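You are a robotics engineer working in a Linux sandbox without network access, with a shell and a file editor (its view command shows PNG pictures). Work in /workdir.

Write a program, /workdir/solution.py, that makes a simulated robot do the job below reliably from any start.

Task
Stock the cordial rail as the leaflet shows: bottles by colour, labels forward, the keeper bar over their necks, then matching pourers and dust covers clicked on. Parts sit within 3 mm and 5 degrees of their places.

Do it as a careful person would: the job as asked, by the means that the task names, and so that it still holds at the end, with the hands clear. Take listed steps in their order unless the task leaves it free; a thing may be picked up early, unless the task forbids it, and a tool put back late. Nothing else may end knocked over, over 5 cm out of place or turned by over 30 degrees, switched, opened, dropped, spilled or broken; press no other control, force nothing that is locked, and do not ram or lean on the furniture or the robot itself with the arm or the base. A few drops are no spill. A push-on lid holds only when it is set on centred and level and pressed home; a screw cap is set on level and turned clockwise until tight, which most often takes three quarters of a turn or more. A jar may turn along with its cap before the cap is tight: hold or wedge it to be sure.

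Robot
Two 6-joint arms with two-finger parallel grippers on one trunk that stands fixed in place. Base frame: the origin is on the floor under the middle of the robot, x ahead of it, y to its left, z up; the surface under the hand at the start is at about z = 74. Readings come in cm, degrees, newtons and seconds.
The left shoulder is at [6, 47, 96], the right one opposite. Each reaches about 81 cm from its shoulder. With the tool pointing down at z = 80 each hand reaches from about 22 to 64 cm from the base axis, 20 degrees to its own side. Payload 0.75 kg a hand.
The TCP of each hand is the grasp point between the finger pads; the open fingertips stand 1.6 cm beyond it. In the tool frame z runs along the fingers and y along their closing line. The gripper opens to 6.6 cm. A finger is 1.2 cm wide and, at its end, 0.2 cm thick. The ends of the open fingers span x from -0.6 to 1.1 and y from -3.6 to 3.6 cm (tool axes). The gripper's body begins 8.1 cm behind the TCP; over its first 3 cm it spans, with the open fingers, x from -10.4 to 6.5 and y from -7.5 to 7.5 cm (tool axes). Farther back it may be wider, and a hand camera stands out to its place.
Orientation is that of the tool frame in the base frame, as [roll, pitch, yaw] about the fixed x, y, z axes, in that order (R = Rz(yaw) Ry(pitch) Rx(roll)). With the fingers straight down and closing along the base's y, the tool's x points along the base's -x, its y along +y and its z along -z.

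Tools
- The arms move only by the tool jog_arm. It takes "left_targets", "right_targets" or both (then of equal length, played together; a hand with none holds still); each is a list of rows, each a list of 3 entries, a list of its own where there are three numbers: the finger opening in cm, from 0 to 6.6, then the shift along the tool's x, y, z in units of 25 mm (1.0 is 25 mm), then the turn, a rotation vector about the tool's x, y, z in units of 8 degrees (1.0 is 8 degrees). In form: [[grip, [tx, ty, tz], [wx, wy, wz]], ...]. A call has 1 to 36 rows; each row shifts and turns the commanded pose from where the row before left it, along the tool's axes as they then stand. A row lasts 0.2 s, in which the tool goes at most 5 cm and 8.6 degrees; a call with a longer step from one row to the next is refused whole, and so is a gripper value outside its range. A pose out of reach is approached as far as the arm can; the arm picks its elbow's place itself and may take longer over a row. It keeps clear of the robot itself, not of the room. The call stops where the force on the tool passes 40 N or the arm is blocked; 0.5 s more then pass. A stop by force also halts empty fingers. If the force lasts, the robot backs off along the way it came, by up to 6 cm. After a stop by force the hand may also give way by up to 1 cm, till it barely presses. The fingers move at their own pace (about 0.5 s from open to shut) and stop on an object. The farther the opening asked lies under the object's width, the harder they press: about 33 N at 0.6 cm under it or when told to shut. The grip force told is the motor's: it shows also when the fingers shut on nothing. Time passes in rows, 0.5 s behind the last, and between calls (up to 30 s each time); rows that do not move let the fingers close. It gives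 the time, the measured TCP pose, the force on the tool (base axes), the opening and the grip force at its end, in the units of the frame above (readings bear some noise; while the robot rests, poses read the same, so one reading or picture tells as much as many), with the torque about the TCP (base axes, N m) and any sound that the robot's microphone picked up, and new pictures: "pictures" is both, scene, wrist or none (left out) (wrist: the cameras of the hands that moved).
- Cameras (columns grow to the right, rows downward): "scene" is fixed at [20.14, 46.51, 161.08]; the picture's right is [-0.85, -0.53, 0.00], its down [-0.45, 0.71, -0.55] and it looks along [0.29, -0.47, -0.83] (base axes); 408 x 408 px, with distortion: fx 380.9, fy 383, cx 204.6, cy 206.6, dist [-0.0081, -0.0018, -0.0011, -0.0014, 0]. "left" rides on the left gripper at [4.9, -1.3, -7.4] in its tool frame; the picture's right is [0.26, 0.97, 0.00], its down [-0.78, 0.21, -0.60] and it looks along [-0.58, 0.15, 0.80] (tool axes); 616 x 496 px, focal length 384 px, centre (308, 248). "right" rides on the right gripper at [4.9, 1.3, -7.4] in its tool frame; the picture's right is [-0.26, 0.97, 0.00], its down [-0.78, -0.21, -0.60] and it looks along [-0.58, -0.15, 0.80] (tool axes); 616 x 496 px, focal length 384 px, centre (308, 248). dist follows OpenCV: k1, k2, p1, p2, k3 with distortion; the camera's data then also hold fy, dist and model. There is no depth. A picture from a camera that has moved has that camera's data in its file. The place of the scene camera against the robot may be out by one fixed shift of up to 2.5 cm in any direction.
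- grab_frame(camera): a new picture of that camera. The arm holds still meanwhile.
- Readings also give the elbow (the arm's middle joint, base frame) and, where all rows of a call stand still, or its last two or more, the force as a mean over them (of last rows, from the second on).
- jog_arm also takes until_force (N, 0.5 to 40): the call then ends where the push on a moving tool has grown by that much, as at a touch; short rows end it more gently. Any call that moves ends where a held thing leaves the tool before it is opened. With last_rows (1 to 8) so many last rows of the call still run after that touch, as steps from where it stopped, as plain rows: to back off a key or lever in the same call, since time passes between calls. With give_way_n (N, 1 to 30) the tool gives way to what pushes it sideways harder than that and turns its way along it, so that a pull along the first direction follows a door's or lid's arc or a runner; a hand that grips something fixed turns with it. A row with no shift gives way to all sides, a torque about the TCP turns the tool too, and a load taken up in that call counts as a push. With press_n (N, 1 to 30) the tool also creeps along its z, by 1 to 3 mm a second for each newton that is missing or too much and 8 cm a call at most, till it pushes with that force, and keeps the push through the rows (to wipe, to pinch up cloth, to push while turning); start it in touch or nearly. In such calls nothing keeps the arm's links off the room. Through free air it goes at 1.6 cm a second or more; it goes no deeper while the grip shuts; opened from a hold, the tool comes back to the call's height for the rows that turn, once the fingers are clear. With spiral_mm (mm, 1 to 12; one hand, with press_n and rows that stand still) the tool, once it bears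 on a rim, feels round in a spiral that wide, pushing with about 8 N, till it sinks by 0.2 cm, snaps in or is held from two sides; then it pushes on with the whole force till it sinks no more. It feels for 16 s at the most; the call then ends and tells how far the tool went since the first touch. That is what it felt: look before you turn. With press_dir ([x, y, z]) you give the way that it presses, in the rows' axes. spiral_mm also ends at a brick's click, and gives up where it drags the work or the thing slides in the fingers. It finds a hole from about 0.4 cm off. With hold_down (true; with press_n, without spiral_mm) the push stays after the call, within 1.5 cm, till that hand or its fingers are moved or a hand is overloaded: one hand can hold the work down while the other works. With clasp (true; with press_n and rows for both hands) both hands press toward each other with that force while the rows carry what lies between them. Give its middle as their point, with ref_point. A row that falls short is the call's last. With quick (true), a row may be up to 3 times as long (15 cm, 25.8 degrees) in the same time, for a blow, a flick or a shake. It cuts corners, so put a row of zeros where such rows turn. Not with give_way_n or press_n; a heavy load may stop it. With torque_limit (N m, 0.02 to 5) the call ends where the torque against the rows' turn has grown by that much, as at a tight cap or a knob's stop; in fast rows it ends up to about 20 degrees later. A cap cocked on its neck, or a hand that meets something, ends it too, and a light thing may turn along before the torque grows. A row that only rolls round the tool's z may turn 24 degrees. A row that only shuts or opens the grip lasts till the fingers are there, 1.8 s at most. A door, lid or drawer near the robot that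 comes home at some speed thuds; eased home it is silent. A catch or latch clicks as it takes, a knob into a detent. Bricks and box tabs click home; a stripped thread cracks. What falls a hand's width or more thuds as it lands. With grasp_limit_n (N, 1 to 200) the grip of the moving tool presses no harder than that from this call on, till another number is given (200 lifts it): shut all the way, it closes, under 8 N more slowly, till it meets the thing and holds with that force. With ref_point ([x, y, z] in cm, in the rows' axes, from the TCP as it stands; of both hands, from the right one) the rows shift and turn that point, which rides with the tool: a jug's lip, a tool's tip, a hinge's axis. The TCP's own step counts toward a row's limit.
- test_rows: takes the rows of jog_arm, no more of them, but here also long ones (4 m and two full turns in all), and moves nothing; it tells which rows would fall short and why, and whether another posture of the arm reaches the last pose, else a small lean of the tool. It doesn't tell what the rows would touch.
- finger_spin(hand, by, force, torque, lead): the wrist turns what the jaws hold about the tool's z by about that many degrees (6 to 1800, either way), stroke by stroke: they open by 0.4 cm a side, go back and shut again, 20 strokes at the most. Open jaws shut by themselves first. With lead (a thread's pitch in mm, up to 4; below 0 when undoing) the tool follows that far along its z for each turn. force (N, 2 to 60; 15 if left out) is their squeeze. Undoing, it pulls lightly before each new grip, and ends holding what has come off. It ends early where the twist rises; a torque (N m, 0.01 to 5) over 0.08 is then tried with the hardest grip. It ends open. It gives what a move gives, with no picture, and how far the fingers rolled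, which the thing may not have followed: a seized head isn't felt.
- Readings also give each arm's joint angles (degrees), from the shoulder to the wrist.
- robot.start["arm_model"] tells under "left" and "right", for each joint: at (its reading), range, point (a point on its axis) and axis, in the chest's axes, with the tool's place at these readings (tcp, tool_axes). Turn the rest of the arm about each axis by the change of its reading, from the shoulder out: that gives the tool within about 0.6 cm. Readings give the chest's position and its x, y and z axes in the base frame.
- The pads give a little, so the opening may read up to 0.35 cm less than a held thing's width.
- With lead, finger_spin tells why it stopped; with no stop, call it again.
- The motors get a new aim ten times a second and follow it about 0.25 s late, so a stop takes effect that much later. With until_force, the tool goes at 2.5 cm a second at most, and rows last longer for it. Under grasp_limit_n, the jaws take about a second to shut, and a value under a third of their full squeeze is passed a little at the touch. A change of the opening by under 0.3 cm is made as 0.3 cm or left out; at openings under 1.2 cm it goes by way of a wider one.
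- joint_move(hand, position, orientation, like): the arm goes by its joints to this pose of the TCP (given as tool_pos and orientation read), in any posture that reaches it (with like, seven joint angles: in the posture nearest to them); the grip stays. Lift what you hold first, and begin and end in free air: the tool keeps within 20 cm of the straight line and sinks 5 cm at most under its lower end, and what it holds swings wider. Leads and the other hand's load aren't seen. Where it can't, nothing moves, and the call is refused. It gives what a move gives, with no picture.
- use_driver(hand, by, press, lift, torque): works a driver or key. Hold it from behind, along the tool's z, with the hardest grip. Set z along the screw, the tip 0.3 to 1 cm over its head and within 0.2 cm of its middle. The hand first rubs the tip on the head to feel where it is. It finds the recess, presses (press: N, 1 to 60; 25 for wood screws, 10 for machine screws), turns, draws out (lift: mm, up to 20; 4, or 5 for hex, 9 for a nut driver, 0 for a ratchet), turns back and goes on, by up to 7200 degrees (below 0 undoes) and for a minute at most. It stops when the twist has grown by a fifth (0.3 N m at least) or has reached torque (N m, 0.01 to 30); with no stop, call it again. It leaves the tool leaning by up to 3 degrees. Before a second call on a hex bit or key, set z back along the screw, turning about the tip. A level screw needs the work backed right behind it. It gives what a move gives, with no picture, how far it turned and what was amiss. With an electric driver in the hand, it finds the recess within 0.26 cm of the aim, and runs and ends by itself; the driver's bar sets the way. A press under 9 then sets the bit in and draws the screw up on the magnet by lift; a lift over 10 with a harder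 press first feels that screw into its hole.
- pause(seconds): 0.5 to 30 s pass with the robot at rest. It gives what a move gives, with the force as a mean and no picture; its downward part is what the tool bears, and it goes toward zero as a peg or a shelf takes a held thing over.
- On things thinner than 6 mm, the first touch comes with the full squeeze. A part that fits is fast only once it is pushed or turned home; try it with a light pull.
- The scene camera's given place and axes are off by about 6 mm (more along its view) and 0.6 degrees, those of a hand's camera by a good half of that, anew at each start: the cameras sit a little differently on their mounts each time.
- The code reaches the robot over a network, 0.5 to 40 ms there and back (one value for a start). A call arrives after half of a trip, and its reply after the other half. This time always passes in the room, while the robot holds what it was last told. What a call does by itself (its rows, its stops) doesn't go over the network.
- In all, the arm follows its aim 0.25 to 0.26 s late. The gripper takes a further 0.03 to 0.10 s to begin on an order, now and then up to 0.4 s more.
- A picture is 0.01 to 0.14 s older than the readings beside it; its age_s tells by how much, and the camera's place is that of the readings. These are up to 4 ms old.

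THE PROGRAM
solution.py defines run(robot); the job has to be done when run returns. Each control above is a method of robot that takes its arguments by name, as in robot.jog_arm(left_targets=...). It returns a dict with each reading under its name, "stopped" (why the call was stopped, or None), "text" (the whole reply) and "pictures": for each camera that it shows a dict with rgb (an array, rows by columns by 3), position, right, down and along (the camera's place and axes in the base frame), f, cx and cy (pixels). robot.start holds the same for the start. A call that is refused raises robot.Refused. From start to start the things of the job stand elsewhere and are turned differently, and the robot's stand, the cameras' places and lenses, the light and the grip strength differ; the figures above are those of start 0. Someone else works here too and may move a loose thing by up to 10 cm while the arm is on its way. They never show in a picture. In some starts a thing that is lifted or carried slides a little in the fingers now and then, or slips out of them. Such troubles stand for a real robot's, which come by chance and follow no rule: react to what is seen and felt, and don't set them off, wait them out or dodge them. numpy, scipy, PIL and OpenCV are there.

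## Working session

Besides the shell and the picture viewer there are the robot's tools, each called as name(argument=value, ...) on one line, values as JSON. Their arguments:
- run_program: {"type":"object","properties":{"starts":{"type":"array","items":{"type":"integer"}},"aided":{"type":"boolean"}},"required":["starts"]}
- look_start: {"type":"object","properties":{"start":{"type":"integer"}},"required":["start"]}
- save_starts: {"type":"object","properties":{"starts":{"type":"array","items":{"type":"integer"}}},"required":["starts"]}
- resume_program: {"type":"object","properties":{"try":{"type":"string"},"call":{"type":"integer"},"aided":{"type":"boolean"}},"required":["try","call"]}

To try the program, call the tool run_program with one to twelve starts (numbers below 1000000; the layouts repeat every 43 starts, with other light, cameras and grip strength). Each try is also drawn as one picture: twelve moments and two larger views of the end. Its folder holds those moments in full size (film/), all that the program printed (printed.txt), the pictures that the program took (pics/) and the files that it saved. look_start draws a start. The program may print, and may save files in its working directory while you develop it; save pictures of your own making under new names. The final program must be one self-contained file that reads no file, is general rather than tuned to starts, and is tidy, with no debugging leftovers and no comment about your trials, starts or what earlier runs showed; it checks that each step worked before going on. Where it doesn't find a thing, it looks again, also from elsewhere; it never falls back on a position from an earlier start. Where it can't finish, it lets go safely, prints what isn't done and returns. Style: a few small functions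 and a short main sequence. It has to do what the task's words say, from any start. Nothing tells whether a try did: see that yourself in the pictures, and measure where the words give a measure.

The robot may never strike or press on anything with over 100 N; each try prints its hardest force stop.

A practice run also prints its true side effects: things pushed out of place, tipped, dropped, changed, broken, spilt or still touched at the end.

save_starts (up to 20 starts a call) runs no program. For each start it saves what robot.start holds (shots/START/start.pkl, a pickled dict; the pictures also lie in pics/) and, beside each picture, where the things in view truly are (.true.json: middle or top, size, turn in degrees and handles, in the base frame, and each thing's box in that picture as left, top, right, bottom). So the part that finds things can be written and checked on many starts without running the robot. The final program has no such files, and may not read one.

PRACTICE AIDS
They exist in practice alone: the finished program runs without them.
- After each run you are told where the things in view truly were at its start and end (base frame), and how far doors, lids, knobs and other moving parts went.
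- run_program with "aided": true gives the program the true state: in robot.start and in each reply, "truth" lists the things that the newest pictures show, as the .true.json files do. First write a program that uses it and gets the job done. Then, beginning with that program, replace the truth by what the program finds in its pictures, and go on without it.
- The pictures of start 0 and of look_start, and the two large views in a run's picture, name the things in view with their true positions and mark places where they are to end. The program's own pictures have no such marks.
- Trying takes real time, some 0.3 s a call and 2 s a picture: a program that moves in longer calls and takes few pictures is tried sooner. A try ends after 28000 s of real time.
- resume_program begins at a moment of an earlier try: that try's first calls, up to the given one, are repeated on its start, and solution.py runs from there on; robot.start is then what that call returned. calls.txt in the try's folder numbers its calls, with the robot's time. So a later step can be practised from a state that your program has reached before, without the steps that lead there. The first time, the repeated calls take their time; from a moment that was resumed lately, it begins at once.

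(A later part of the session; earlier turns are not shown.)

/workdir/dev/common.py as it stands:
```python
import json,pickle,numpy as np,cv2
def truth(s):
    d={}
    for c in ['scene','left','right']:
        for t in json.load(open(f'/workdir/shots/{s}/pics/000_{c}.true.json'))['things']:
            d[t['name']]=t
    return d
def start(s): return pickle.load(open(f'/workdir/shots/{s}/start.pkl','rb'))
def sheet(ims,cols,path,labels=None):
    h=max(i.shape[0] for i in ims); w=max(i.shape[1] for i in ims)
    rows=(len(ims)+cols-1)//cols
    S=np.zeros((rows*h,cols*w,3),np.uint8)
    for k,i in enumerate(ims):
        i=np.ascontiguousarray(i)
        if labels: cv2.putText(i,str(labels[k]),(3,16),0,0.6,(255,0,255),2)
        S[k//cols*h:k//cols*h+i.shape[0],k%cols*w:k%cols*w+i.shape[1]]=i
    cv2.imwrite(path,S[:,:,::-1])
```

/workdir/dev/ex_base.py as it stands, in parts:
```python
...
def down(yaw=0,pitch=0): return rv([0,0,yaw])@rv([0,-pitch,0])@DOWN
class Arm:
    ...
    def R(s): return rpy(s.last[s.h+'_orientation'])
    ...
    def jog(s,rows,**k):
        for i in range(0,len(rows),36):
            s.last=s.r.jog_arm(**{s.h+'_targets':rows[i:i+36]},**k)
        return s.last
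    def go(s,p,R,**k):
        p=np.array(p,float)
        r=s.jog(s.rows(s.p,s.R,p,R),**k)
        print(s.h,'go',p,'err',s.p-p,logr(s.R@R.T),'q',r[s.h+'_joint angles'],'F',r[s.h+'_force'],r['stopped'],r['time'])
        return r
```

run_program(starts=[3], aided=true)

```text
start 3: the program ran to its end; ended at 45 s after 51 calls; force stops 0; side effects: none; picture: runs/006_start3/film.png
truly, at the start (base frame, cm): cordial rail middle [51.9, 4.8, 81.1], turned 92.0 degrees; keeper bar middle [43.6, -15.5, 76.2], turned -1.0 degrees; apple cordial bottle middle [42.8, 36.6, 81.8], turned -96.0 degrees; cherry cordial bottle middle [51.0, 27.3, 81.8], turned -96.0 degrees; lemon cordial bottle middle [51.8, 35.7, 81.8], turned -96.0 degrees; blueberry cordial bottle middle [42.0, 28.2, 81.8], turned -96.0 degrees; green pourer middle [46.5, -22.1, 78.3], turned -91.0 degrees; green dust cover middle [34.5, -28.1, 76.9], turned -91.0 degrees; red pourer middle [30.1, -24.0, 76.1], turned -126.0 degrees; red dust cover middle [56.9, -27.6, 75.5], turned 51.0 degrees; yellow pourer middle [52.5, -22.1, 78.3], turned -91.0 degrees; yellow dust cover middle [40.5, -28.2, 76.9], turned -91.0 degrees; blue pourer middle [40.5, -22.0, 78.3], turned -91.0 degrees; blue dust cover middle [49.4, -26.7, 75.5], turned 171.0 degrees; pourer board middle [43.5, -22.0, 75.4], turned -91.0 degrees; bottle board middle [46.9, 32.0, 74.6], turned -96.0 degrees
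truly, at the end (base frame, cm): cordial rail middle [51.7, 4.9, 81.1], turned 93.0 degrees; keeper bar middle [43.6, -15.5, 76.2], turned -1.0 degrees; apple cordial bottle middle [42.8, 36.6, 81.8], turned -96.0 degrees; cherry cordial bottle middle [51.0, 27.3, 81.8], turned -96.0 degrees; lemon cordial bottle middle [51.8, 35.7, 81.8], turned -96.0 degrees; blueberry cordial bottle middle [42.0, 28.2, 81.8], turned -96.0 degrees; green pourer middle [46.5, -22.1, 78.3], turned -91.0 degrees; green dust cover middle [34.5, -28.1, 76.9], turned -91.0 degrees; red pourer middle [30.1, -24.0, 76.1], turned -126.0 degrees; red dust cover middle [56.9, -27.6, 75.5], turned 51.0 degrees; yellow pourer middle [52.5, -22.1, 78.3], turned -91.0 degrees; yellow dust cover middle [40.5, -28.2, 76.9], turned -91.0 degrees; blue pourer middle [40.5, -22.0, 78.3], turned -91.0 degrees; blue dust cover middle [49.4, -26.7, 75.5], turned 171.0 degrees; bottle board middle [46.9, 32.0, 74.6], turned -96.0 degrees; pourer board middle [43.5, -22.0, 75.4], turned -91.0 degrees
91] [34.6, 23.8, 0.0, 70.3, 0.3, 87.1, 34.6] [0.3, 1.2, -4.0] None
mv [0, 0, 0.2] -> [ 0.04 -0.03  0.3 ] [44.72 20.17 99.21] [34.6, 23.8, 0.0, 69.8, 0.3, 87.5, 34.6] [-1.7, 1.6, -3.3] None
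mv [0, 0, 0.2] -> [-0.05  0.03  0.04] [44.67 20.2  99.25] [34.6, 23.8, 0.0, 69.7, 0.3, 87.8, 34.6] [-1.4, 2.2, -3.8] None
mv [0, 0, 0.2] -> [-0.01 -0.01  0.16] [44.66 20.19 99.41] [34.6, 23.8, 0.0, 69.4, 0.3, 88.1, 34.6] [-1.1, 0.2, -3.1] None
mv [0, 3, 0] -> [0.11 2.61 0.51] [44.77 22.8  99.92] [31.8, 20.3, 0.0, 73.8, 0.4, 86.5, 32.0] [8.0, -5.2, 1.5] None
mv [0, -3, 0] -> [-0.23 -2.55  0.55] [ 44.54  20.25 100.47] [34.6, 22.5, 0.0, 69.4, 0.4, 88.2, 34.4] [-6.4, 5.6, -3.4] None
mv [0, 3, 0] -> [ 0.25  2.53 -0.55] [44.79 22.78 99.92] [31.8, 20.4, 0.0, 73.7, 0.4, 86.6, 32.0] [7.8, -5.6, 1.2] None
mv [0, -3, 0] -> [-0.45 -2.6   0.59] [ 44.34  20.18 100.51] [34.8, 22.2, 0.0, 69.8, 0.4, 88.1, 34.6] [-7.1, 5.1, -1.8] None
left go [51.4 18.2 96. ] err [-0.2  -0.29  0.03] [-0.2  0.4  0.1] q [32.6, 40.0, 0.0, 48.3, 0.4, 91.9, 32.7] F [-10.2, 6.2, -2.7] None 34.6
left go [51.4 18.2 86. ] err [ 0.44 -0.2   0.48] [-0.5 -0.5 -0. ] q [32.3, 43.3, 0.0, 60.7, 0.1, 75.3, 32.2] F [0.5, -1.0, 2.0] None 35.7
mv [0, 0, 0] -> [ 0.36  0.75 -0.32] [52.2  18.75 86.16] [31.6, 43.4, 0.0, 61.2, -0.4, 74.9, 32.2] [-6.4, 5.7, 0.2] None
time: 37.4
left_tool_pos: [52.2, 18.75, 86.16]
left_orientation: [179.9, 0.6, -179.4]
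left_force: [-6.4, 5.7, 0.2]
left_mean force: [-3.62, 3.22, 0.79]
left_torque: [-0.21, -0.24, 0.08]
left_width: 1.3
left_finger_force: 23.9
left_joint angles: [31.6, 43.4, 0.0, 61.2, -0.4, 74.9, 32.2]
left_elbow: [27.3, 33.92, 113.71]
right_tool_pos: [36.72, -25.74, 108.44]
right_orientation: [-179.3, -1.0, -179.7]
right_force: [-0.1, -0.3, -0.7]
right_mean force: [-0.12, -0.09, -0.12]
right_torque: [-0.04, -0.06, -0.03]
right_width: 6.59
right_finger_force: 0.1
right_joint angles: [34.7, 3.8, 0.0, 80.8, 0.0, 96.7, 34.4]
right_elbow: [12.51, -42.49, 125.49]
left joints allow a turn about the tool's z of: [200.0, -140.0]
chest position: [0.01, 0.01, 95.99]
chest axes: [[1.0, 0.0, -0.0001], [0.0, 1.0, 0.0], [0.0001, 0.0, 1.0]]
mv [-9, 0, 0] -> [-8.69 -0.27 -0.66] [43.51 18.48 85.5 ] [37.5, 30.1, 0.0, 86.6, -0.7, 62.9, 38.5] [9.9, -6.2, -1.0] None
mv [0, 0, 0] -> [-0.4  -0.02 -0.08] [43.11 18.46 85.42] [37.8, 30.0, 0.0, 86.9, -0.5, 63.3, 38.5] [5.2, -3.5, -1.2] None
mv [0, 0, 12] -> [-0.39  0.2  11.36] [42.72 18.66 96.78] [37.9, 23.0, 0.0, 75.7, -0.5, 82.7, 38.3] [0.7, -0.2, -3.8] None
```

```bash
cd /workdir; head -42 runs/006_start3/printed.txt | cut -c1-130; cd dev; cat >> common.py <<'E'
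import glob
def runpics(run,pat='*'):
    fs=sorted(glob.glob(f'/workdir/runs/{run}*/pics/{pat}.png'))
    return fs
def rd(f,flip=True):
    i=cv2.imread(f)[:,:,::-1]
    return i[::-1,::-1].copy() if flip and 'scene' not in f else i.copy()
E
python3 -c "
from common import *
fs=[f for f in runpics('006') if '000_' not in f];print(fs)
sheet([rd(f) for f in fs],3,'../tmp/a.png')"
```

```text
left go [ 45.  20. 100.] err [-0.16  0.09 -0.02] [-0.1  0.3  0.3] q [34.6, 23.4, 0.0, 69.0, 0.3, 87.9, 34.9] F [-7.0, 4.3, -2.8] N
mv [0, 0, 0] -> [ 0.03 -0.02 -0.03] [44.87 20.07 99.95] [34.6, 23.4, 0.0, 68.9, 0.3, 87.9, 34.8] [-5.6, 2.3, -0.7] None
mv [0, 0, 0] -> [0. 0. 0.] [44.87 20.07 99.95] [34.6, 23.4, 0.0, 68.9, 0.3, 87.9, 34.8] [-5.6, 2.7, -1.8] None
mv [0.1, 0, 0] -> [ 0.12 -0.09  0.  ] [44.99 19.98 99.95] [34.6, 23.7, 0.0, 68.6, 0.3, 87.9, 34.7] [-7.9, 4.8, -2.6] None
mv [0.1, 0, 0] -> [ 0.01 -0.01  0.01] [45.   19.97 99.96] [34.6, 23.7, 0.0, 68.6, 0.3, 87.9, 34.7] [-6.6, 4.5, -1.7] None
mv [0.1, 0, 0] -> [ 0.06 -0.01  0.05] [ 45.06  19.96 100.01] [34.6, 23.8, 0.0, 68.2, 0.3, 88.1, 34.6] [-7.2, 4.3, -2.7] None
mv [0.1, 0, 0] -> [ 0.1  -0.08 -0.01] [ 45.16  19.88 100.  ] [34.6, 24.1, 0.0, 67.8, 0.3, 88.2, 34.5] [-8.0, 5.2, -2.4] None
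mv [0.1, 0, 0] -> [ 0.06 -0.03  0.1 ] [ 45.22  19.85 100.1 ] [34.5, 24.2, 0.0, 67.4, 0.3, 88.5, 34.5] [-6.8, 4.4, -3.0] None
mv [0.1, 0, 0] -> [0.02 0.01 0.01] [ 45.24  19.86 100.11] [34.5, 24.2, 0.0, 67.3, 0.3, 88.5, 34.5] [-8.0, 4.7, -2.5] None
mv [0.1, 0, 0] -> [0.21 0.02 0.02] [ 45.45  19.88 100.13] [34.4, 24.6, 0.0, 66.8, 0.3, 88.7, 34.3] [-7.5, 4.3, -1.4] None
mv [0.1, 0, 0] -> [0.01 0.   0.  ] [ 45.46  19.88 100.13] [34.4, 24.6, 0.0, 66.7, 0.3, 88.7, 34.3] [-7.7, 4.4, -2.4] None
mv [0.1, 0, 0] -> [ 0.08 -0.01 -0.01] [ 45.54  19.87 100.12] [34.3, 24.8, 0.0, 66.4, 0.3, 88.8, 34.3] [-7.9, 4.9, -2.9] None
mv [0.1, 0, 0] -> [ 0.07  0.01 -0.07] [ 45.61  19.88 100.05] [34.3, 25.0, 0.0, 66.3, 0.3, 88.9, 34.2] [-6.1, 3.5, -2.1] None
mv [-0.1, 0, 0] -> [0.01 0.   0.  ] [ 45.62  19.88 100.05] [34.3, 25.0, 0.0, 66.2, 0.3, 88.9, 34.2] [-7.5, 3.9, -1.0] None
mv [-0.1, 0, 0] -> [ 0.03 -0.01  0.  ] [ 45.65  19.87 100.05] [34.3, 25.0, 0.0, 66.2, 0.3, 88.8, 34.2] [-1.0, -0.4, 0.6] None
mv [-0.1, 0, 0] -> [ 0.01  0.   -0.03] [ 45.66  19.87 100.02] [34.2, 25.0, 0.0, 66.3, 0.3, 88.7, 34.2] [3.3, -2.9, 1.4] None
mv [-0.1, 0, 0] -> [-0.03  0.04 -0.18] [45.63 19.91 99.84] [34.2, 25.0, 0.0, 66.6, 0.3, 88.6, 34.2] [3.9, -3.3, 2.3] None
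mv [-0.1, 0, 0] -> [-0.05  0.03 -0.05] [45.58 19.94 99.79] [34.2, 25.0, 0.0, 66.8, 0.3, 88.5, 34.2] [5.9, -2.7, 2.0] None
mv [-0.1, 0, 0] -> [0. 0. 0.] [45.58 19.94 99.79] [34.2, 25.0, 0.0, 66.8, 0.3, 88.5, 34.2] [5.6, -3.3, 1.7] None
mv [-0.1, 0, 0] -> [-0.05  0.02 -0.19] [45.53 19.96 99.6 ] [34.2, 25.0, 0.0, 67.1, 0.3, 88.4, 34.2] [6.7, -4.8, 1.6] None
mv [-0.1, 0, 0] -> [-0.1   0.06 -0.18] [45.43 20.02 99.42] [34.2, 25.0, 0.0, 67.5, 0.3, 88.3, 34.2] [8.7, -4.5, 2.1] None
mv [-0.1, 0, 0] -> [-0.05  0.03 -0.01] [45.38 20.05 99.41] [34.2, 24.9, 0.0, 67.7, 0.3, 88.3, 34.2] [8.8, -6.3, 0.6] None
mv [-0.1, 0, 0] -> [-0.05  0.05 -0.01] [45.33 20.1  99.4 ] [34.3, 24.7, 0.0, 67.9, 0.3, 88.2, 34.3] [7.5, -6.4, 2.1] None
mv [-0.1, 0, 0] -> [-0.04  0.02  0.  ] [45.29 20.12 99.4 ] [34.3, 24.6, 0.0, 68.1, 0.3, 88.1, 34.3] [7.5, -4.8, 1.1] None
mv [-0.1, 0, 0] -> [-0.12  0.    0.02] [45.17 20.12 99.42] [34.3, 24.4, 0.0, 68.4, 0.3, 88.0, 34.4] [8.8, -5.9, 1.7] None
mv [-0.1, 0, 0] -> [-0.11  0.07 -0.06] [45.06 20.19 99.36] [34.3, 24.1, 0.0, 69.0, 0.3, 87.7, 34.5] [7.8, -4.8, 2.2] None
mv [-0.1, 0, 0] -> [-0.07 -0.05  0.05] [44.99 20.14 99.41] [34.4, 24.0, 0.0, 69.1, 0.3, 87.7, 34.5] [8.5, -4.7, 0.4] None
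mv [0, 0, -0.2] -> [-0.11 -0.02 -0.22] [44.88 20.12 99.19] [34.5, 23.9, 0.0, 69.6, 0.3, 87.3, 34.6] [8.6, -4.3, 1.3] None
mv [0, 0, -0.2] -> [ 0.01 -0.01 -0.15] [44.89 20.11 99.04] [34.5, 23.9, 0.0, 69.9, 0.3, 86.9, 34.6] [8.0, -5.5, 1.2] None
mv [0, 0, -0.2] -> [ 0.02  0.02 -0.1 ] [44.91 20.13 98.94] [34.5, 23.9, 0.0, 70.2, 0.3, 86.6, 34.6] [8.4, -6.0, 2.4] None
mv [0, 0, -0.2] -> [-0.03 -0.03 -0.17] [44.88 20.1  98.77] [34.5, 23.9, 0.0, 70.5, 0.3, 86.3, 34.6] [7.9, -4.5, 1.1] None
mv [0, 0, -0.2] -> [ 0.01 -0.02 -0.08] [44.89 20.08 98.69] [34.5, 23.9, 0.0, 70.7, 0.3, 86.0, 34.6] [6.6, -4.1, 1.2] None
mv [0, 0, -0.2] -> [-0.02  0.   -0.27] [44.87 20.08 98.42] [34.5, 23.8, 0.0, 71.2, 0.3, 85.5, 34.6] [6.5, -4.7, 0.8] None
mv [0, 0, 0.2] -> [-0.05  0.05  0.02] [44.82 20.13 98.44] [34.5, 23.8, 0.0, 71.2, 0.3, 85.7, 34.6] [4.6, -2.8, 1.0] None
mv [0, 0, 0.2] -> [-0.12  0.09  0.01] [44.7  20.22 98.45] [34.6, 23.8, 0.0, 71.2, 0.3, 86.1, 34.6] [-0.3, 0.6, -2.7] None
mv [0, 0, 0.2] -> [-0.03  0.    0.18] [44.67 20.22 98.63] [34.6, 23.8, 0.0, 70.9, 0.3, 86.5, 34.6] [-0.8, 1.0, -3.8] None
mv [0, 0, 0.2] -> [ 0.   -0.03  0.14] [44.67 20.19 98.77] [34.6, 23.8, 0.0, 70.6, 0.3, 86.8, 34.6] [-0.3, 1.7, -4.2] None
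mv [0, 0, 0.2] -> [0.01 0.01 0.14] [44.68 20.2  98.91] [34.6, 23.8, 0.0, 70.3, 0.3, 87.1, 34.6] [0.3, 1.2, -4.0] None
mv [0, 0, 0.2] -> [ 0.04 -0.03  0.3 ] [44.72 20.17 99.21] [34.6, 23.8, 0.0, 69.8, 0.3, 87.5, 34.6] [-1.7, 1.6, -3.3] None
mv [0, 0, 0.2] -> [-0.05  0.03  0.04] [44.67 20.2  99.25] [34.6, 23.8, 0.0, 69.7, 0.3, 87.8, 34.6] [-1.4, 2.2, -3.8] None
mv [0, 0, 0.2] -> [-0.01 -0.01  0.16] [44.66 20.19 99.41] [34.6, 23.8, 0.0, 69.4, 0.3, 88.1, 34.6] [-1.1, 0.2, -3.1] None
mv [0, 3, 0] -> [0.11 2.61 0.51] [44.77 22.8  99.92] [31.8, 20.3, 0.0, 73.8, 0.4, 86.5, 32.0] [8.0, -5.2, 1.5] None
['/workdir/runs/006_start3/pics/053_left.png', '/workdir/runs/006_start3/pics/054_left.png', '/workdir/runs/006_start3/pics/056_left.png', '/workdir/runs/006_start3/pics/056_scene.png', '/workdir/runs/006_start3/pics/058_left.png', '/workdir/runs/006_start3/pics/058_scene.png']
```

View /workdir/tmp/a.png

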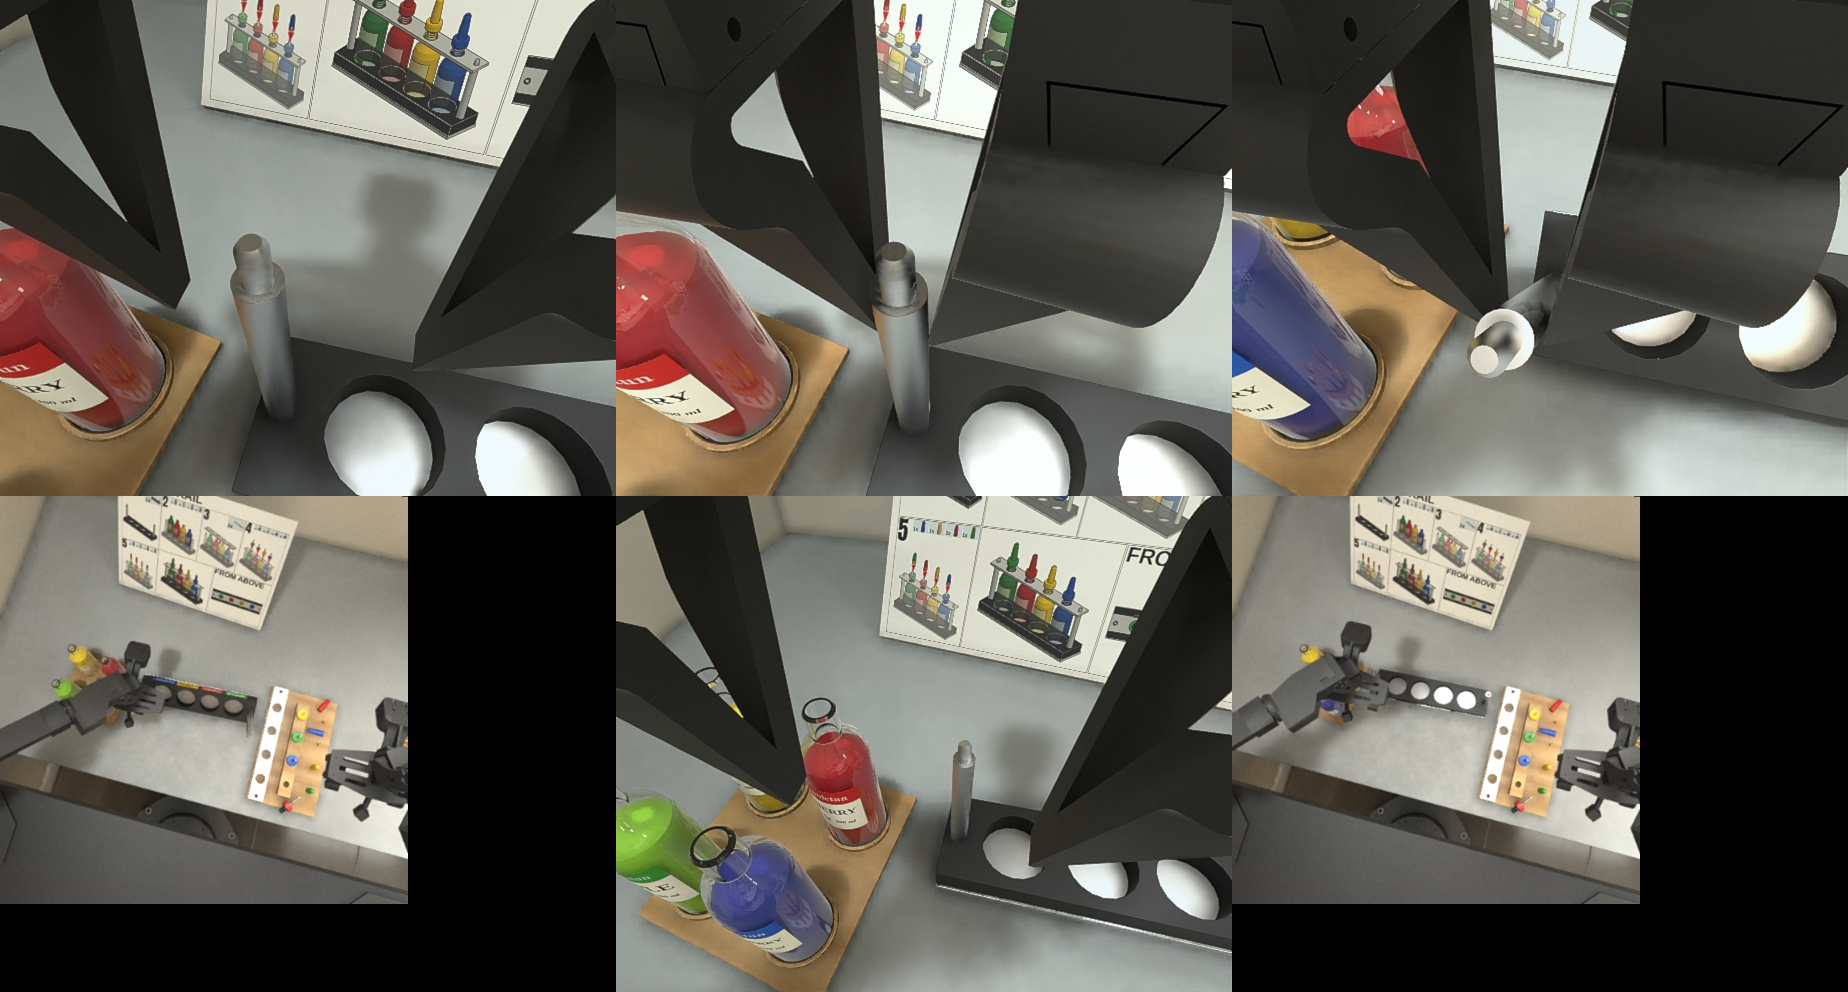

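```bash
cd /workdir; cat dev/ex_base.py > solution.py; cat >> solution.py <<'E'
def run(robot):
    L=Arm(robot,'left');R=Arm(robot,'right');log=[]
    def mv(a,d,n=1,**k):
        p0=a.p
        r=a.jog([[a.grip,list(a.R.T@np.array(d)/2.5/n),[0,0,0]]]*n,**k)
        print('mv',d,'->',a.p-p0,a.p,r[a.h+'_width'],r[a.h+'_force'],r['stopped'])
    L.go([47.2,16.6,100],down(-88))
    L.grip=4
    L.go([47.2,16.6,84],down(-88),pictures='wrist')
    L.go([47.2,16.6,76.8],down(-88),pictures='wrist')
    L.grip=0
    mv(L,[0,0,0],4,pictures='wrist')
    mv(L,[0,0,3],4,pictures='both')
    L.go([40,10,80],down(-40),pictures='both')
    mv(L,[0,0,-3],6,pictures='both')
    L.grip=4
    mv(L,[0,0,0],4)
    mv(L,[0,0,20],10,pictures='both')
E
```

```text
(no output)
```

run_program(starts=[24], aided=true)

```text
start 24: the program ran to its end; ended at 16 s after 9 calls; force stops 2, the hardest at 42 N; side effects: none; picture: runs/007_start24/film.png
truly, at the start (base frame, cm): cordial rail middle [47.2, 16.6, 81.1], turned -178.0 degrees; keeper bar middle [44.1, -6.8, 76.2], turned -6.0 degrees; apple cordial bottle middle [39.4, 35.8, 81.8], turned -86.0 degrees; cherry cordial bottle middle [49.0, 28.1, 81.8], turned -86.0 degrees; lemon cordial bottle middle [48.4, 36.5, 81.8], turned -86.0 degrees; blueberry cordial bottle middle [40.0, 27.5, 81.8], turned -86.0 degrees; green pourer middle [46.4, -13.5, 78.3], turned -96.0 degrees; green dust cover middle [33.8, -18.4, 76.9], turned -96.0 degrees; red pourer middle [34.5, -12.2, 78.3], turned -96.0 degrees; red dust cover middle [54.3, -18.9, 75.5], turned -51.0 degrees; yellow pourer middle [67.2, -27.9, 75.3], turned -51.0 degrees; yellow dust cover middle [39.8, -19.1, 76.9], turned -96.0 degrees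; blue pourer middle [40.5, -12.9, 78.3], turned -96.0 degrees; blue dust cover middle [44.7, -17.6, 75.5], turned -82.0 degrees; pourer board middle [43.4, -13.2, 75.4], turned -96.0 degrees; bottle board middle [44.2, 32.0, 74.6], turned -86.0 degrees
truly, at the end (base frame, cm): cordial rail middle [42.3, 13.8, 81.1], turned -153.0 degrees; keeper bar middle [44.1, -6.8, 76.2], turned -6.0 degrees; apple cordial bottle middle [39.4, 35.8, 81.8], turned -86.0 degrees; cherry cordial bottle middle [49.0, 28.1, 81.8], turned -86.0 degrees; lemon cordial bottle middle [48.4, 36.5, 81.8], turned -86.0 degrees; blueberry cordial bottle middle [40.0, 27.5, 81.8], turned -86.0 degrees; green pourer middle [46.4, -13.5, 78.3], turned -96.0 degrees; green dust cover middle [33.8, -18.4, 76.9], turned -96.0 degrees; red pourer middle [34.5, -12.2, 78.3], turned -96.0 degrees; red dust cover middle [54.3, -18.9, 75.5], turned -51.0 degrees; yellow pourer middle [67.2, -27.9, 75.3], turned -51.0 degrees; yellow dust cover middle [39.8, -19.1, 76.9], turned -96.0 degrees; blue pourer middle [40.5, -12.9, 78.3], turned -96.0 degrees; blue dust cover middle [44.7, -17.6, 75.5], turned -82.0 degrees; bottle board middle [44.2, 32.0, 74.6], turned -86.0 degrees; pourer board middle [43.4, -13.2, 75.4], turned -96.0 degrees
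left go [ 47.2  16.6 100. ] err [-0.21  0.    0.05] [0.19 0.31 0.7 ] q [36.5, 32.7, 0.0, 53.4, 0.0, 94.2, -50.8] F [-9.0, 6.5, -3.3] None 2.8
left go [47.2 16.6 84. ] err [ 0.32 -0.53  0.57] [-0.78 -0.52 -0.6 ] q [36.6, 39.2, 0.0, 72.3, 0.3, 67.7, -52.2] F [1.3, -0.6, 1.9] None 4.3
left go [47.2 16.6 76.8] err [-0.08  0.   -0.07] [-0.2  -0.01 -0.4 ] q [36.4, 45.8, 0.0, 76.2, 0.1, 57.8, -52.1] F [-1.7, 0.1, 2.7] None 5.3
mv [0, 0, 0] -> [-0.04  0.14 -0.17] [47.08 16.74 76.56] 1.22 [-3.1, 2.8, 2.8] None
mv [0, 0, 3] -> [-0.74  0.83  0.1 ] [46.34 17.57 76.66] 1.22 [3.1, -3.0, -16.7] None
left go [40. 10. 80.] err [ 2.24  3.8  -3.48] [  3.04   2.18 -13.21] q [42.9, 44.9, 0.0, 78.7, -1.3, 60.0, -9.6] F [-1.7, -1.1, 0.9] stopped in row 6 (left hand): the force on the tool passed its limit at 40 N (the readings are from after the stop); the commanded pose is now the measured one 10.0
mv [0, 0, -3] -> [ 0.04 -0.03 -0.05] [42.28 13.77 76.47] 1.31 [-1.7, 1.4, 1.7] stopped in row 6 (left hand): the force on the tool passed its limit at 42 N (the readings are from after the stop); the commanded pose is now the measured one
mv [0, 0, 0] -> [0.24 0.14 0.03] [42.52 13.91 76.5 ] 4.0 [0.5, 1.1, 0.6] None
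mv [0, 0, 20] -> [-0.2   0.17 18.82] [42.32 14.08 95.32] 4.0 [0.8, 0.0, -3.0] None
```

```bash
cd /workdir; cat > dev/kin.py <<'E'
import numpy as np, pickle, time, cv2
from scipy.spatial.transform import Rotation as Rot
np.set_printoptions(precision=2,suppress=True,linewidth=200)
def rv(v): return cv2.Rodrigues(np.radians(np.asarray(v,float)))[0]
def logr(R): return np.degrees(Rot.from_matrix(R).as_rotvec())
def rpy(o): return Rot.from_euler('xyz',o,degrees=True).as_matrix()
def Rz(a): return rv([0,0,a])
def Ry(a): return rv([0,a,0])
def Rx(a): return rv([a,0,0])
def T(R=np.eye(3),p=(0,0,0)):
    M=np.eye(4);M[:3,:3]=R;M[:3,3]=p;return M
inv=np.linalg.inv
SG={'left':-1,'right':1}
def fk(h,q):
    s=SG[h];A=Rz(s*q[0]);o=np.array([6,-47.*s,96])
    e=o+A@Ry(q[1])@[5.955,0,30];F=A@Ry(q[1]+q[2]);w=e+F@[0,0,30]
    R=F@Rz(s*q[3])@Ry(q[4])@Rz(s*q[5])
    return T(R,w+R@[0,0,19.98])
def ik(h,M):
    s=SG[h];w=M[:3,3]-19.98*M[:3,2]-[6,-47.*s,96]
    az=np.degrees(np.arctan2(w[1],w[0]));r=np.hypot(w[0],w[1]);d=np.linalg.norm(w);a=np.hypot(5.955,30);b=30
    if d>a+b: return None
    bend=np.degrees(np.arccos((d*d-a*a-b*b)/(2*a*b)))
    up=np.degrees(np.arctan2(r,w[2])-np.arccos((d*d+a*a-b*b)/(2*a*d)))
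    off=np.degrees(np.arctan2(5.955,30))
    q2=up-off;q3=bend+off
    W=(Rz(az)@Ry(q2+q3)).T@M[:3,:3]
    q5=np.degrees(np.arccos(np.clip(W[2,2],-1,1)));q4=np.degrees(np.arctan2(W[1,2],W[0,2]));q6=np.degrees(np.arctan2(W[2,1],-W[2,0]))
    return np.array([s*az,q2,q3,s*q4,q5,s*q6])
def tool(p,az=0,tilt=0,roll=0): return T(Rz(az)@Ry(180-tilt)@Rz(roll),p)
def qof(r,h): q=list(r[h+'_joint angles']); return np.array(q[:2]+q[3:])
def mof(r,h): return T(rpy(r[h+'_orientation']),r[h+'_tool_pos'])
def camT(h):
    s=SG[h]; al=np.array([-4.9,-1.3*s,7.4-0.65]);
    return None
class Arm:
    def __init__(s,robot,h,log):
        s.r=robot;s.h=h;s.last=robot.start;s.grip=6.6;s.log=log;s.cmd=mof(s.last,h)
    @property
    def M(s): return mof(s.last,s.h)
    @property
    def q(s): return qof(s.last,s.h)
    def sync(s,M):
        s.last=s.r.joint_move(hand=s.h,position=list(M[:3,3]),orientation=list(Rot.from_matrix(M[:3,:3]).as_euler('xyz',degrees=True)))
        s.cmd=M.copy(); s.note()
    def note(s,pic=None):
        s.log.append(dict(h=s.h,cmd=s.cmd.copy(),r={k:v for k,v in s.last.items() if k not in('pictures','text')},pic=pic))
    def path(s,Ms,**k):
        rows=[];c=s.cmd
        for M in Ms:
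            D=inv(c)@M;c=M
            rows.append([s.grip,list(D[:3,3]/2.5),list(logr(D[:3,:3])/8)])
        for i in range(0,len(rows),36):
            s.last=s.r.jog_arm(**{s.h+'_targets':rows[i:i+36]},**k)
            if s.last['stopped']:
                print('STOP',s.last['stopped']);s.cmd=s.M;s.note();return s.last
        s.cmd=c.copy();s.note();return s.last
    def line(s,M,step=3.,turn=7.,hold=0,**k):
        w=logr(s.cmd[:3,:3].T@M[:3,:3]);d=M[:3,3]-s.cmd[:3,3]
        n=int(max(1,np.ceil(np.linalg.norm(d)/step),np.ceil(np.linalg.norm(w)/turn)))
        return s.path([T(s.cmd[:3,:3]@rv(w*i/n),s.cmd[:3,3]+d*i/n) for i in range(1,n+1)]+[M]*hold,**k)
    def swing(s,M,hold=0,**k):
        q0=ik(s.h,s.cmd);q1=ik(s.h,M)
        n=1
        while 1:
            Ms=[fk(s.h,q0+(q1-q0)*i/n) for i in range(n+1)]
            if all(np.linalg.norm(a[:3,3]-b[:3,3])<4 and np.linalg.norm(logr(a[:3,:3].T@b[:3,:3]))<8 for a,b in zip(Ms,Ms[1:])): break
            n+=1
        return s.path(Ms[1:]+[M]*hold,**k)
    def snap(s):
        r=s.r.grab_frame(camera=s.h);p=r['pictures'][s.h];s.note(p);s.log[-1]['truth']=r.get('truth');return p
E
cd dev; python3 -c "
from kin import *
from common import *
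for s in range(4):
  st=start(s)
  for h in SG:
    M=mof(st,h);m=st['arm_model'][h];q=np.array(m['at'][:2]+m['at'][3:]);F=fk(h,q)
    p=st['pictures'][h];C=T(np.array([p['right'],p['down'],p['along']]).T,p['position'])
    print(F[:3,3]-M[:3,3],logr(F[:3,:3]@M[:3,:3].T),ik(h,M)-q)
    if s==0: print(np.round(inv(M)@C,4).tolist())
"
cat kin.py > ../solution.py; cat >> ../solution.py <<'E'
def run(robot):
    log=[];L=Arm(robot,'left',log);R=Arm(robot,'right',log)
    tr={t['name']:t for t in robot.start['truth']}
    rail=np.array(tr['cordial rail']['centre'][:2]+[76.]);bar=np.array(tr['keeper bar']['centre'])+[0,-4,0]
    rng=np.random.default_rng(1)
    L.sync(tool([35,25,104]));R.sync(tool([35,-25,104]))
    for A,B,tgt in((L,R,rail),(R,L,bar)):
        s=SG[A.h]
        B.swing(tool([25,50*s,108]))
        n=0
        while n<22:
            M=tool([0,0,0],rng.uniform(-60,60)+45*s*(A is L),rng.uniform(-15,50),0)
            if rng.random()<.5: M=M@T(Rz(rng.uniform(-180,180)))
            look=M[:3,:3]@np.array([-.42,-.11*s,.9]);cam=M[:3,:3]@[4.9,1.3*s,-7.4]
            M[:3,3]=tgt+np.r_[rng.normal(0,2,2),0]-look*rng.uniform(22,36)-cam
            q=ik(A.h,M)
            if q is None or q[2]<30 or abs(q[3])>80 or not 20<q[4]<120 or abs(q[5])>170 or M[2,3]<(94 if A is L else 90) or look[2]>-.55: continue
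            up=A.cmd.copy();up[2,3]=max(up[2,3],100)
            A.line(up) if ik(A.h,up) is not None else 0
            up=M.copy();up[2,3]=max(up[2,3],100)
            if ik(A.h,up) is None: continue
            A.swing(up);A.line(M,hold=1);A.snap();n+=1
            print(A.h,q,A.q-q)
    pickle.dump(log,open('log.pkl','wb'))
E
```

```text
[ 0.01 -0.01  0.  ] [-0.02  0.02 -0.02] [ 0.02 -0.03  0.05 -0.03 -0.03  0.04]
[[0.2564, -0.7755, -0.577, 4.7943], [0.9665, 0.2061, 0.1524, -1.2806], [0.0007, -0.5968, 0.8024, -7.3785], [0.0, 0.0, 0.0, 1.0]]
[-0.02  0.01 -0.  ] [0.04 0.   0.04] [-0.02  0.04 -0.05 -0.02  0.04  0.02]
[[-0.2565, -0.7752, -0.5772, 4.9192], [0.9666, -0.2061, -0.1528, 1.2792], [-0.0005, -0.5972, 0.8021, -7.3946], [0.0, 0.0, 0.0, 1.0]]
[-0.03  0.01  0.02] [ 0.04  0.   -0.02] [-0.02  0.04 -0.03  0.03 -0.05 -0.01]
[-0.01 -0.01 -0.02] [-0.04  0.08  0.03] [ 0.01 -0.04  0.02 -0.04 -0.06  0.05]
[-0.02 -0.   -0.01] [ 0.04  0.02 -0.06] [-0.02 -0.02  0.02  0.01 -0.05  0.04]
[ 0.01 -0.   -0.01] [0.04 0.01 0.07] [ 0.03  0.01 -0.03 -0.03  0.04  0.09]
[ 0.02  0.   -0.  ] [ 0.03  0.04 -0.  ] [ 0.02 -0.05  0.07 -0.01 -0.07  0.03]
[-0.02 -0.01 -0.01] [-0.03  0.06  0.03] [-0.   -0.01 -0.01 -0.01 -0.05  0.02]
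```

run_program(starts=[3,46], aided=true)

```text
start 3: the program ran to its end; ended at 216 s after 181 calls; force stops 0; side effects: none; picture: runs/008_start3/film.png
truly, at the start (base frame, cm): cordial rail middle [51.9, 4.8, 81.1], turned 92.0 degrees; keeper bar middle [43.6, -15.5, 76.2], turned -1.0 degrees; apple cordial bottle middle [42.8, 36.6, 81.8], turned -96.0 degrees; cherry cordial bottle middle [51.0, 27.3, 81.8], turned -96.0 degrees; lemon cordial bottle middle [51.8, 35.7, 81.8], turned -96.0 degrees; blueberry cordial bottle middle [42.0, 28.2, 81.8], turned -96.0 degrees; green pourer middle [46.5, -22.1, 78.3], turned -91.0 degrees; green dust cover middle [34.5, -28.1, 76.9], turned -91.0 degrees; red pourer middle [30.1, -24.0, 76.1], turned -126.0 degrees; red dust cover middle [56.9, -27.6, 75.5], turned 51.0 degrees; yellow pourer middle [52.5, -22.1, 78.3], turned -91.0 degrees; yellow dust cover middle [40.5, -28.2, 76.9], turned -91.0 degrees; blue pourer middle [40.5, -22.0, 78.3], turned -91.0 degrees; blue dust cover middle [49.4, -26.7, 75.5], turned 171.0 degrees; pourer board middle [43.5, -22.0, 75.4], turned -91.0 degrees; bottle board middle [46.9, 32.0, 74.6], turned -96.0 degrees
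truly, at the end (base frame, cm): cordial rail middle [51.9, 4.8, 81.1], turned 92.0 degrees; keeper bar middle [43.6, -15.5, 76.2], turned -1.0 degrees; apple cordial bottle middle [42.8, 36.6, 81.8], turned -96.0 degrees; cherry cordial bottle middle [51.0, 27.3, 81.8], turned -96.0 degrees; lemon cordial bottle middle [51.8, 35.7, 81.8], turned -96.0 degrees; blueberry cordial bottle middle [42.0, 28.2, 81.8], turned -96.0 degrees; green pourer middle [46.5, -22.1, 78.3], turned -91.0 degrees; green dust cover middle [34.5, -28.1, 76.9], turned -91.0 degrees; red pourer middle [30.1, -24.0, 76.1], turned -126.0 degrees; red dust cover middle [56.9, -27.6, 75.5], turned 51.0 degrees; yellow pourer middle [52.5, -22.1, 78.3], turned -91.0 degrees; yellow dust cover middle [40.5, -28.2, 76.9], turned -91.0 degrees; blue pourer middle [40.5, -22.0, 78.3], turned -91.0 degrees; blue dust cover middle [49.4, -26.7, 75.5], turned 171.0 degrees; pourer board middle [43.5, -22.0, 75.4], turned -91.0 degrees; bottle board middle [46.9, 32.0, 74.6], turned -96.0 degrees
96 23.52 75.6  -0.13 72.28  0.83] [ 0.24  1.28 -0.3  -0.17  0.62  0.47]
left [ 25.77   5.65 110.13  21.22  46.95 -51.94] [ 0.33  0.15  0.07 -0.72  0.35  0.44]
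left [45.21 20.94 75.59 -1.6  74.45  1.24] [-0.11  0.36 -0.09  0.1   0.35 -0.24]
left [50.63 38.22 46.02  0.24 94.42 12.74] [-0.13  1.38  0.48 -0.24 -0.02 -0.34]
left [ 23.21  37.01  56.68  13.12  81.34 -85.57] [-0.01  1.69  0.12 -0.22  0.06  0.17]
left [ 18.71  22.34  84.43  24.2   66.4  -77.74] [ 0.39  0.36 -0.13 -0.4   0.6   0.44]
left [ 32.29  44.47  43.96  28.89  75.56 102.85] [-0.19  1.33 -0.06 -0.39  0.24  0.25]
right [ 61.17  36.83  67.79 -30.6   80.07 164.37] [ 0.03  0.87 -0.59  0.4   0.33 -0.57]
right [ 27.9   22.26  80.37   7.86  87.51 -39.32] [ 0.1   0.44  0.03 -0.16 -0.01  0.12]
right [48.63 26.56 77.72 -3.61 75.03 79.24] [-0.13  0.44 -0.02  0.01  0.17 -0.44]
right [ 60.27  36.27  56.37 -15.07  91.51 105.37] [-0.07  0.83  0.03  0.17 -0.21 -0.67]
right [37.5  36.6  53.24 10.93 96.21 61.39] [-0.1   1.2   0.36  0.07 -0.31  0.11]
right [ 43.8    6.21 102.31   1.34  67.17  29.35] [-0.3   0.49 -0.21  0.06  0.43  0.15]
right [ 38.7   -2.57 111.95 -20.01  48.63 -90.74] [ 0.1   0.77 -0.15  0.11  0.27 -0.36]
right [  32.79   27.19   73.25    0.96   79.75 -144.52] [ 0.11  0.51 -0.35  0.04  0.15  0.32]
right [ 59.06   0.36 128.58 -45.81  54.08  10.23] [-0.36  0.24 -0.18  0.61 -0.18 -1.03]
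right [46.48 25.59 75.79 -3.59 78.93 95.38] [ 0.12  0.61 -0.29 -0.01  0.37 -0.58]
right [ 43.79 -17.15 133.68 -18.82  48.19 -14.04] [-0.09  0.75 -0.38 -0.08  0.01 -0.16]
right [ 43.63   2.39 103.17   0.    69.76  38.42] [-0.23  0.41  0.13 -0.1  -0.06 -0.62]
right [  73.06   -6.7   122.59  -52.85   54.92 -134.77] [-0.26  0.5  -0.09  0.65 -0.02 -0.73]
right [ 45.75 -16.65 135.64 -10.79  42.35  15.88] [-0.05  0.35  0.06  0.19 -0.05 -0.48]
right [ 34.4   20.37  82.46  -2.14  86.92 -12.17] [ 0.1   1.03 -0.86 -0.26  0.48 -0.03]
right [ 29.37   4.46 113.56   6.    53.25 -31.79] [ 0.03  0.44  0.04 -0.3   0.05  0.39]
right [51.5  16.97 93.01 -8.67 65.94 64.76] [-0.2   0.33  0.29  0.17 -0.24 -0.36]
right [ 29.6   16.41  98.5   13.27  68.93 -26.57] [ 0.    0.59 -0.5  -0.57  0.47  0.27]
right [ 58.3   20.55  89.96 -16.01  68.14  87.8 ] [-0.1   0.35  0.24  0.21 -0.24 -0.2 ]
right [46.28 26.98 71.18 -0.46 78.75 97.01] [ 0.02  0.62 -0.58 -0.14  0.65 -0.31]
right [ 46.05   4.12 111.74  -7.19  57.28  44.27] [ 0.15  0.48 -0.14  0.09  0.12 -0.47]
right [ 24.88  18.07  93.92   2.77  64.15 -92.81] [ 0.12  0.43 -0.12 -0.27  0.05  0.31]

start 46: the program ran to its end; ended at 219 s after 181 calls; force stops 0; side effects: none; picture: runs/008_start46/film.png
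truly, at the start (base frame, cm): cordial rail middle [51.9, 4.8, 81.1], turned 92.0 degrees; keeper bar middle [43.6, -15.5, 76.2], turned -1.0 degrees; apple cordial bottle middle [42.8, 36.6, 81.8], turned -96.0 degrees; cherry cordial bottle middle [51.0, 27.3, 81.8], turned -96.0 degrees; lemon cordial bottle middle [51.8, 35.7, 81.8], turned -96.0 degrees; blueberry cordial bottle middle [42.0, 28.2, 81.8], turned -96.0 degrees; green pourer middle [46.5, -22.1, 78.3], turned -91.0 degrees; green dust cover middle [34.5, -28.1, 76.9], turned -91.0 degrees; red pourer middle [30.1, -24.0, 76.1], turned -126.0 degrees; red dust cover middle [56.9, -27.6, 75.5], turned 51.0 degrees; yellow pourer middle [52.5, -22.1, 78.3], turned -91.0 degrees; yellow dust cover middle [40.5, -28.2, 76.9], turned -91.0 degrees; blue pourer middle [40.5, -22.0, 78.3], turned -91.0 degrees; blue dust cover middle [49.4, -26.7, 75.5], turned 171.0 degrees; pourer board middle [43.5, -22.0, 75.4], turned -91.0 degrees; sugar tin middle [53.5, -51.0, 74.9], turned -90.0 degrees
truly, at the end (base frame, cm): cordial rail middle [51.9, 4.8, 81.1], turned 92.0 degrees; keeper bar middle [43.6, -15.5, 76.2], turned -1.0 degrees; apple cordial bottle middle [42.8, 36.6, 81.8], turned -96.0 degrees; cherry cordial bottle middle [51.0, 27.3, 81.8], turned -96.0 degrees; lemon cordial bottle middle [51.8, 35.7, 81.8], turned -96.0 degrees; blueberry cordial bottle middle [42.0, 28.2, 81.8], turned -96.0 degrees; green pourer middle [46.5, -22.1, 78.3], turned -91.0 degrees; green dust cover middle [34.5, -28.1, 76.9], turned -91.0 degrees; red pourer middle [30.1, -24.0, 76.1], turned -126.0 degrees; red dust cover middle [56.9, -27.6, 75.5], turned 51.0 degrees; yellow pourer middle [52.5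, -22.1, 78.3], turned -91.0 degrees; yellow dust cover middle [40.5, -28.2, 76.9], turned -91.0 degrees; blue pourer middle [40.5, -22.0, 78.3], turned -91.0 degrees; blue dust cover middle [49.4, -26.7, 75.5], turned 171.0 degrees; pourer board middle [43.5, -22.0, 75.4], turned -91.0 degrees; sugar tin middle [53.5, -51.0, 74.9], turned -90.0 degrees
t [41.96 23.52 75.6  -0.13 72.28  0.83] [0.24 0.88 0.   0.03 0.12 0.27]
left [ 25.77   5.65 110.13  21.22  46.95 -51.94] [ 0.43  0.35 -0.23 -0.52  0.55  0.74]
left [45.21 20.94 75.59 -1.6  74.45  1.24] [-0.01  0.56 -0.09  0.    0.25 -0.14]
left [50.63 38.22 46.02  0.24 94.42 12.74] [ 0.17  1.28 -0.32  0.06  0.48 -0.04]
left [ 23.21  37.01  56.68  13.12  81.34 -85.57] [-0.01  1.89  0.62 -0.32 -0.24  0.27]
left [ 18.71  22.34  84.43  24.2   66.4  -77.74] [ 0.29  0.36  0.17 -0.3   0.3   0.24]
left [ 32.29  44.47  43.96  28.89  75.56 102.85] [-0.19  1.43 -0.46 -0.19  0.54  0.65]
right [ 61.17  36.83  67.79 -30.6   80.07 164.37] [ 0.23  0.27  0.51  0.2  -0.27 -0.37]
right [ 27.9   22.26  80.37   7.86  87.51 -39.32] [ 0.2   0.54  0.13 -0.36  0.19  0.52]
right [48.63 26.56 77.72 -3.61 75.03 79.24] [-0.33  0.44  0.08  0.41  0.07 -0.54]
right [ 60.27  36.27  56.37 -15.07  91.51 105.37] [ 0.03  0.83 -0.17  0.17  0.19 -0.57]
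right [37.5  36.6  53.24 10.93 96.21 61.39] [-0.1   1.4  -0.04  0.07 -0.11  0.51]
right [ 43.8    6.21 102.31   1.34  67.17  29.35] [-0.    0.59 -0.21 -0.24  0.23  0.55]
right [ 38.7   -2.57 111.95 -20.01  48.63 -90.74] [ 0.    0.87 -0.35  0.41  0.37 -0.66]
right [  32.79   27.19   73.25    0.96   79.75 -144.52] [ 0.21  0.51  0.05 -0.06 -0.25  0.22]
right [ 59.06   0.36 128.58 -45.81  54.08  10.23] [-0.16  0.24 -0.38  0.41  0.22 -0.63]
right [46.48 25.59 75.79 -3.59 78.93 95.38] [ 0.12  0.71 -0.29 -0.01  0.27 -0.38]
right [ 43.79 -17.15 133.68 -18.82  48.19 -14.04] [ 0.01  0.35 -0.48  0.12  0.61 -0.16]
right [ 43.63   2.39 103.17   0.    69.76  38.42] [-0.33  0.31  0.03 -0.1  -0.06 -0.62]
right [  73.06   -6.7   122.59  -52.85   54.92 -134.77] [-0.16  0.6  -0.09  0.25  0.38 -0.23]
right [ 45.75 -16.65 135.64 -10.79  42.35  15.88] [-0.05  0.25 -0.04  0.29  0.15 -0.58]
right [ 34.4   20.37  82.46  -2.14  86.92 -12.17] [-0.    0.53 -0.26 -0.16  0.18  0.07]
right [ 29.37   4.46 113.56   6.    53.25 -31.79] [-0.07  0.44 -0.06 -0.3   0.25  0.19]
right [51.5  16.97 93.01 -8.67 65.94 64.76] [-0.2   0.33  0.09  0.27  0.16 -0.46]
right [ 29.6   16.41  98.5   13.27  68.93 -26.57] [-0.1   0.09  0.2  -0.57  0.07  0.17]
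right [ 58.3   20.55  89.96 -16.01  68.14  87.8 ] [-0.1   0.65 -0.16  0.31 -0.04 -0.8 ]
right [46.28 26.98 71.18 -0.46 78.75 97.01] [ 0.02  0.92 -0.78 -0.04  0.65 -0.51]
right [ 46.05   4.12 111.74  -7.19  57.28  44.27] [-0.05  0.38 -0.04  0.29  0.22 -0.77]
right [ 24.88  18.07  93.92   2.77  64.15 -92.81] [ 0.22  0.73 -0.42 -0.27  0.15  0.51]
```

```bash
cd /workdir/dev; python3 -c "
from common import *
log=pickle.load(open('../runs/008_start3/log.pkl','rb'))
P=[l for l in log if l['pic'] is not None]
sheet([P[i]['pic']['rgb'][::-1,::-1] for i in (0,1,2,3,4,5,22,23,24)],3,'../tmp/a.png')"
```

```text
(no output)
```

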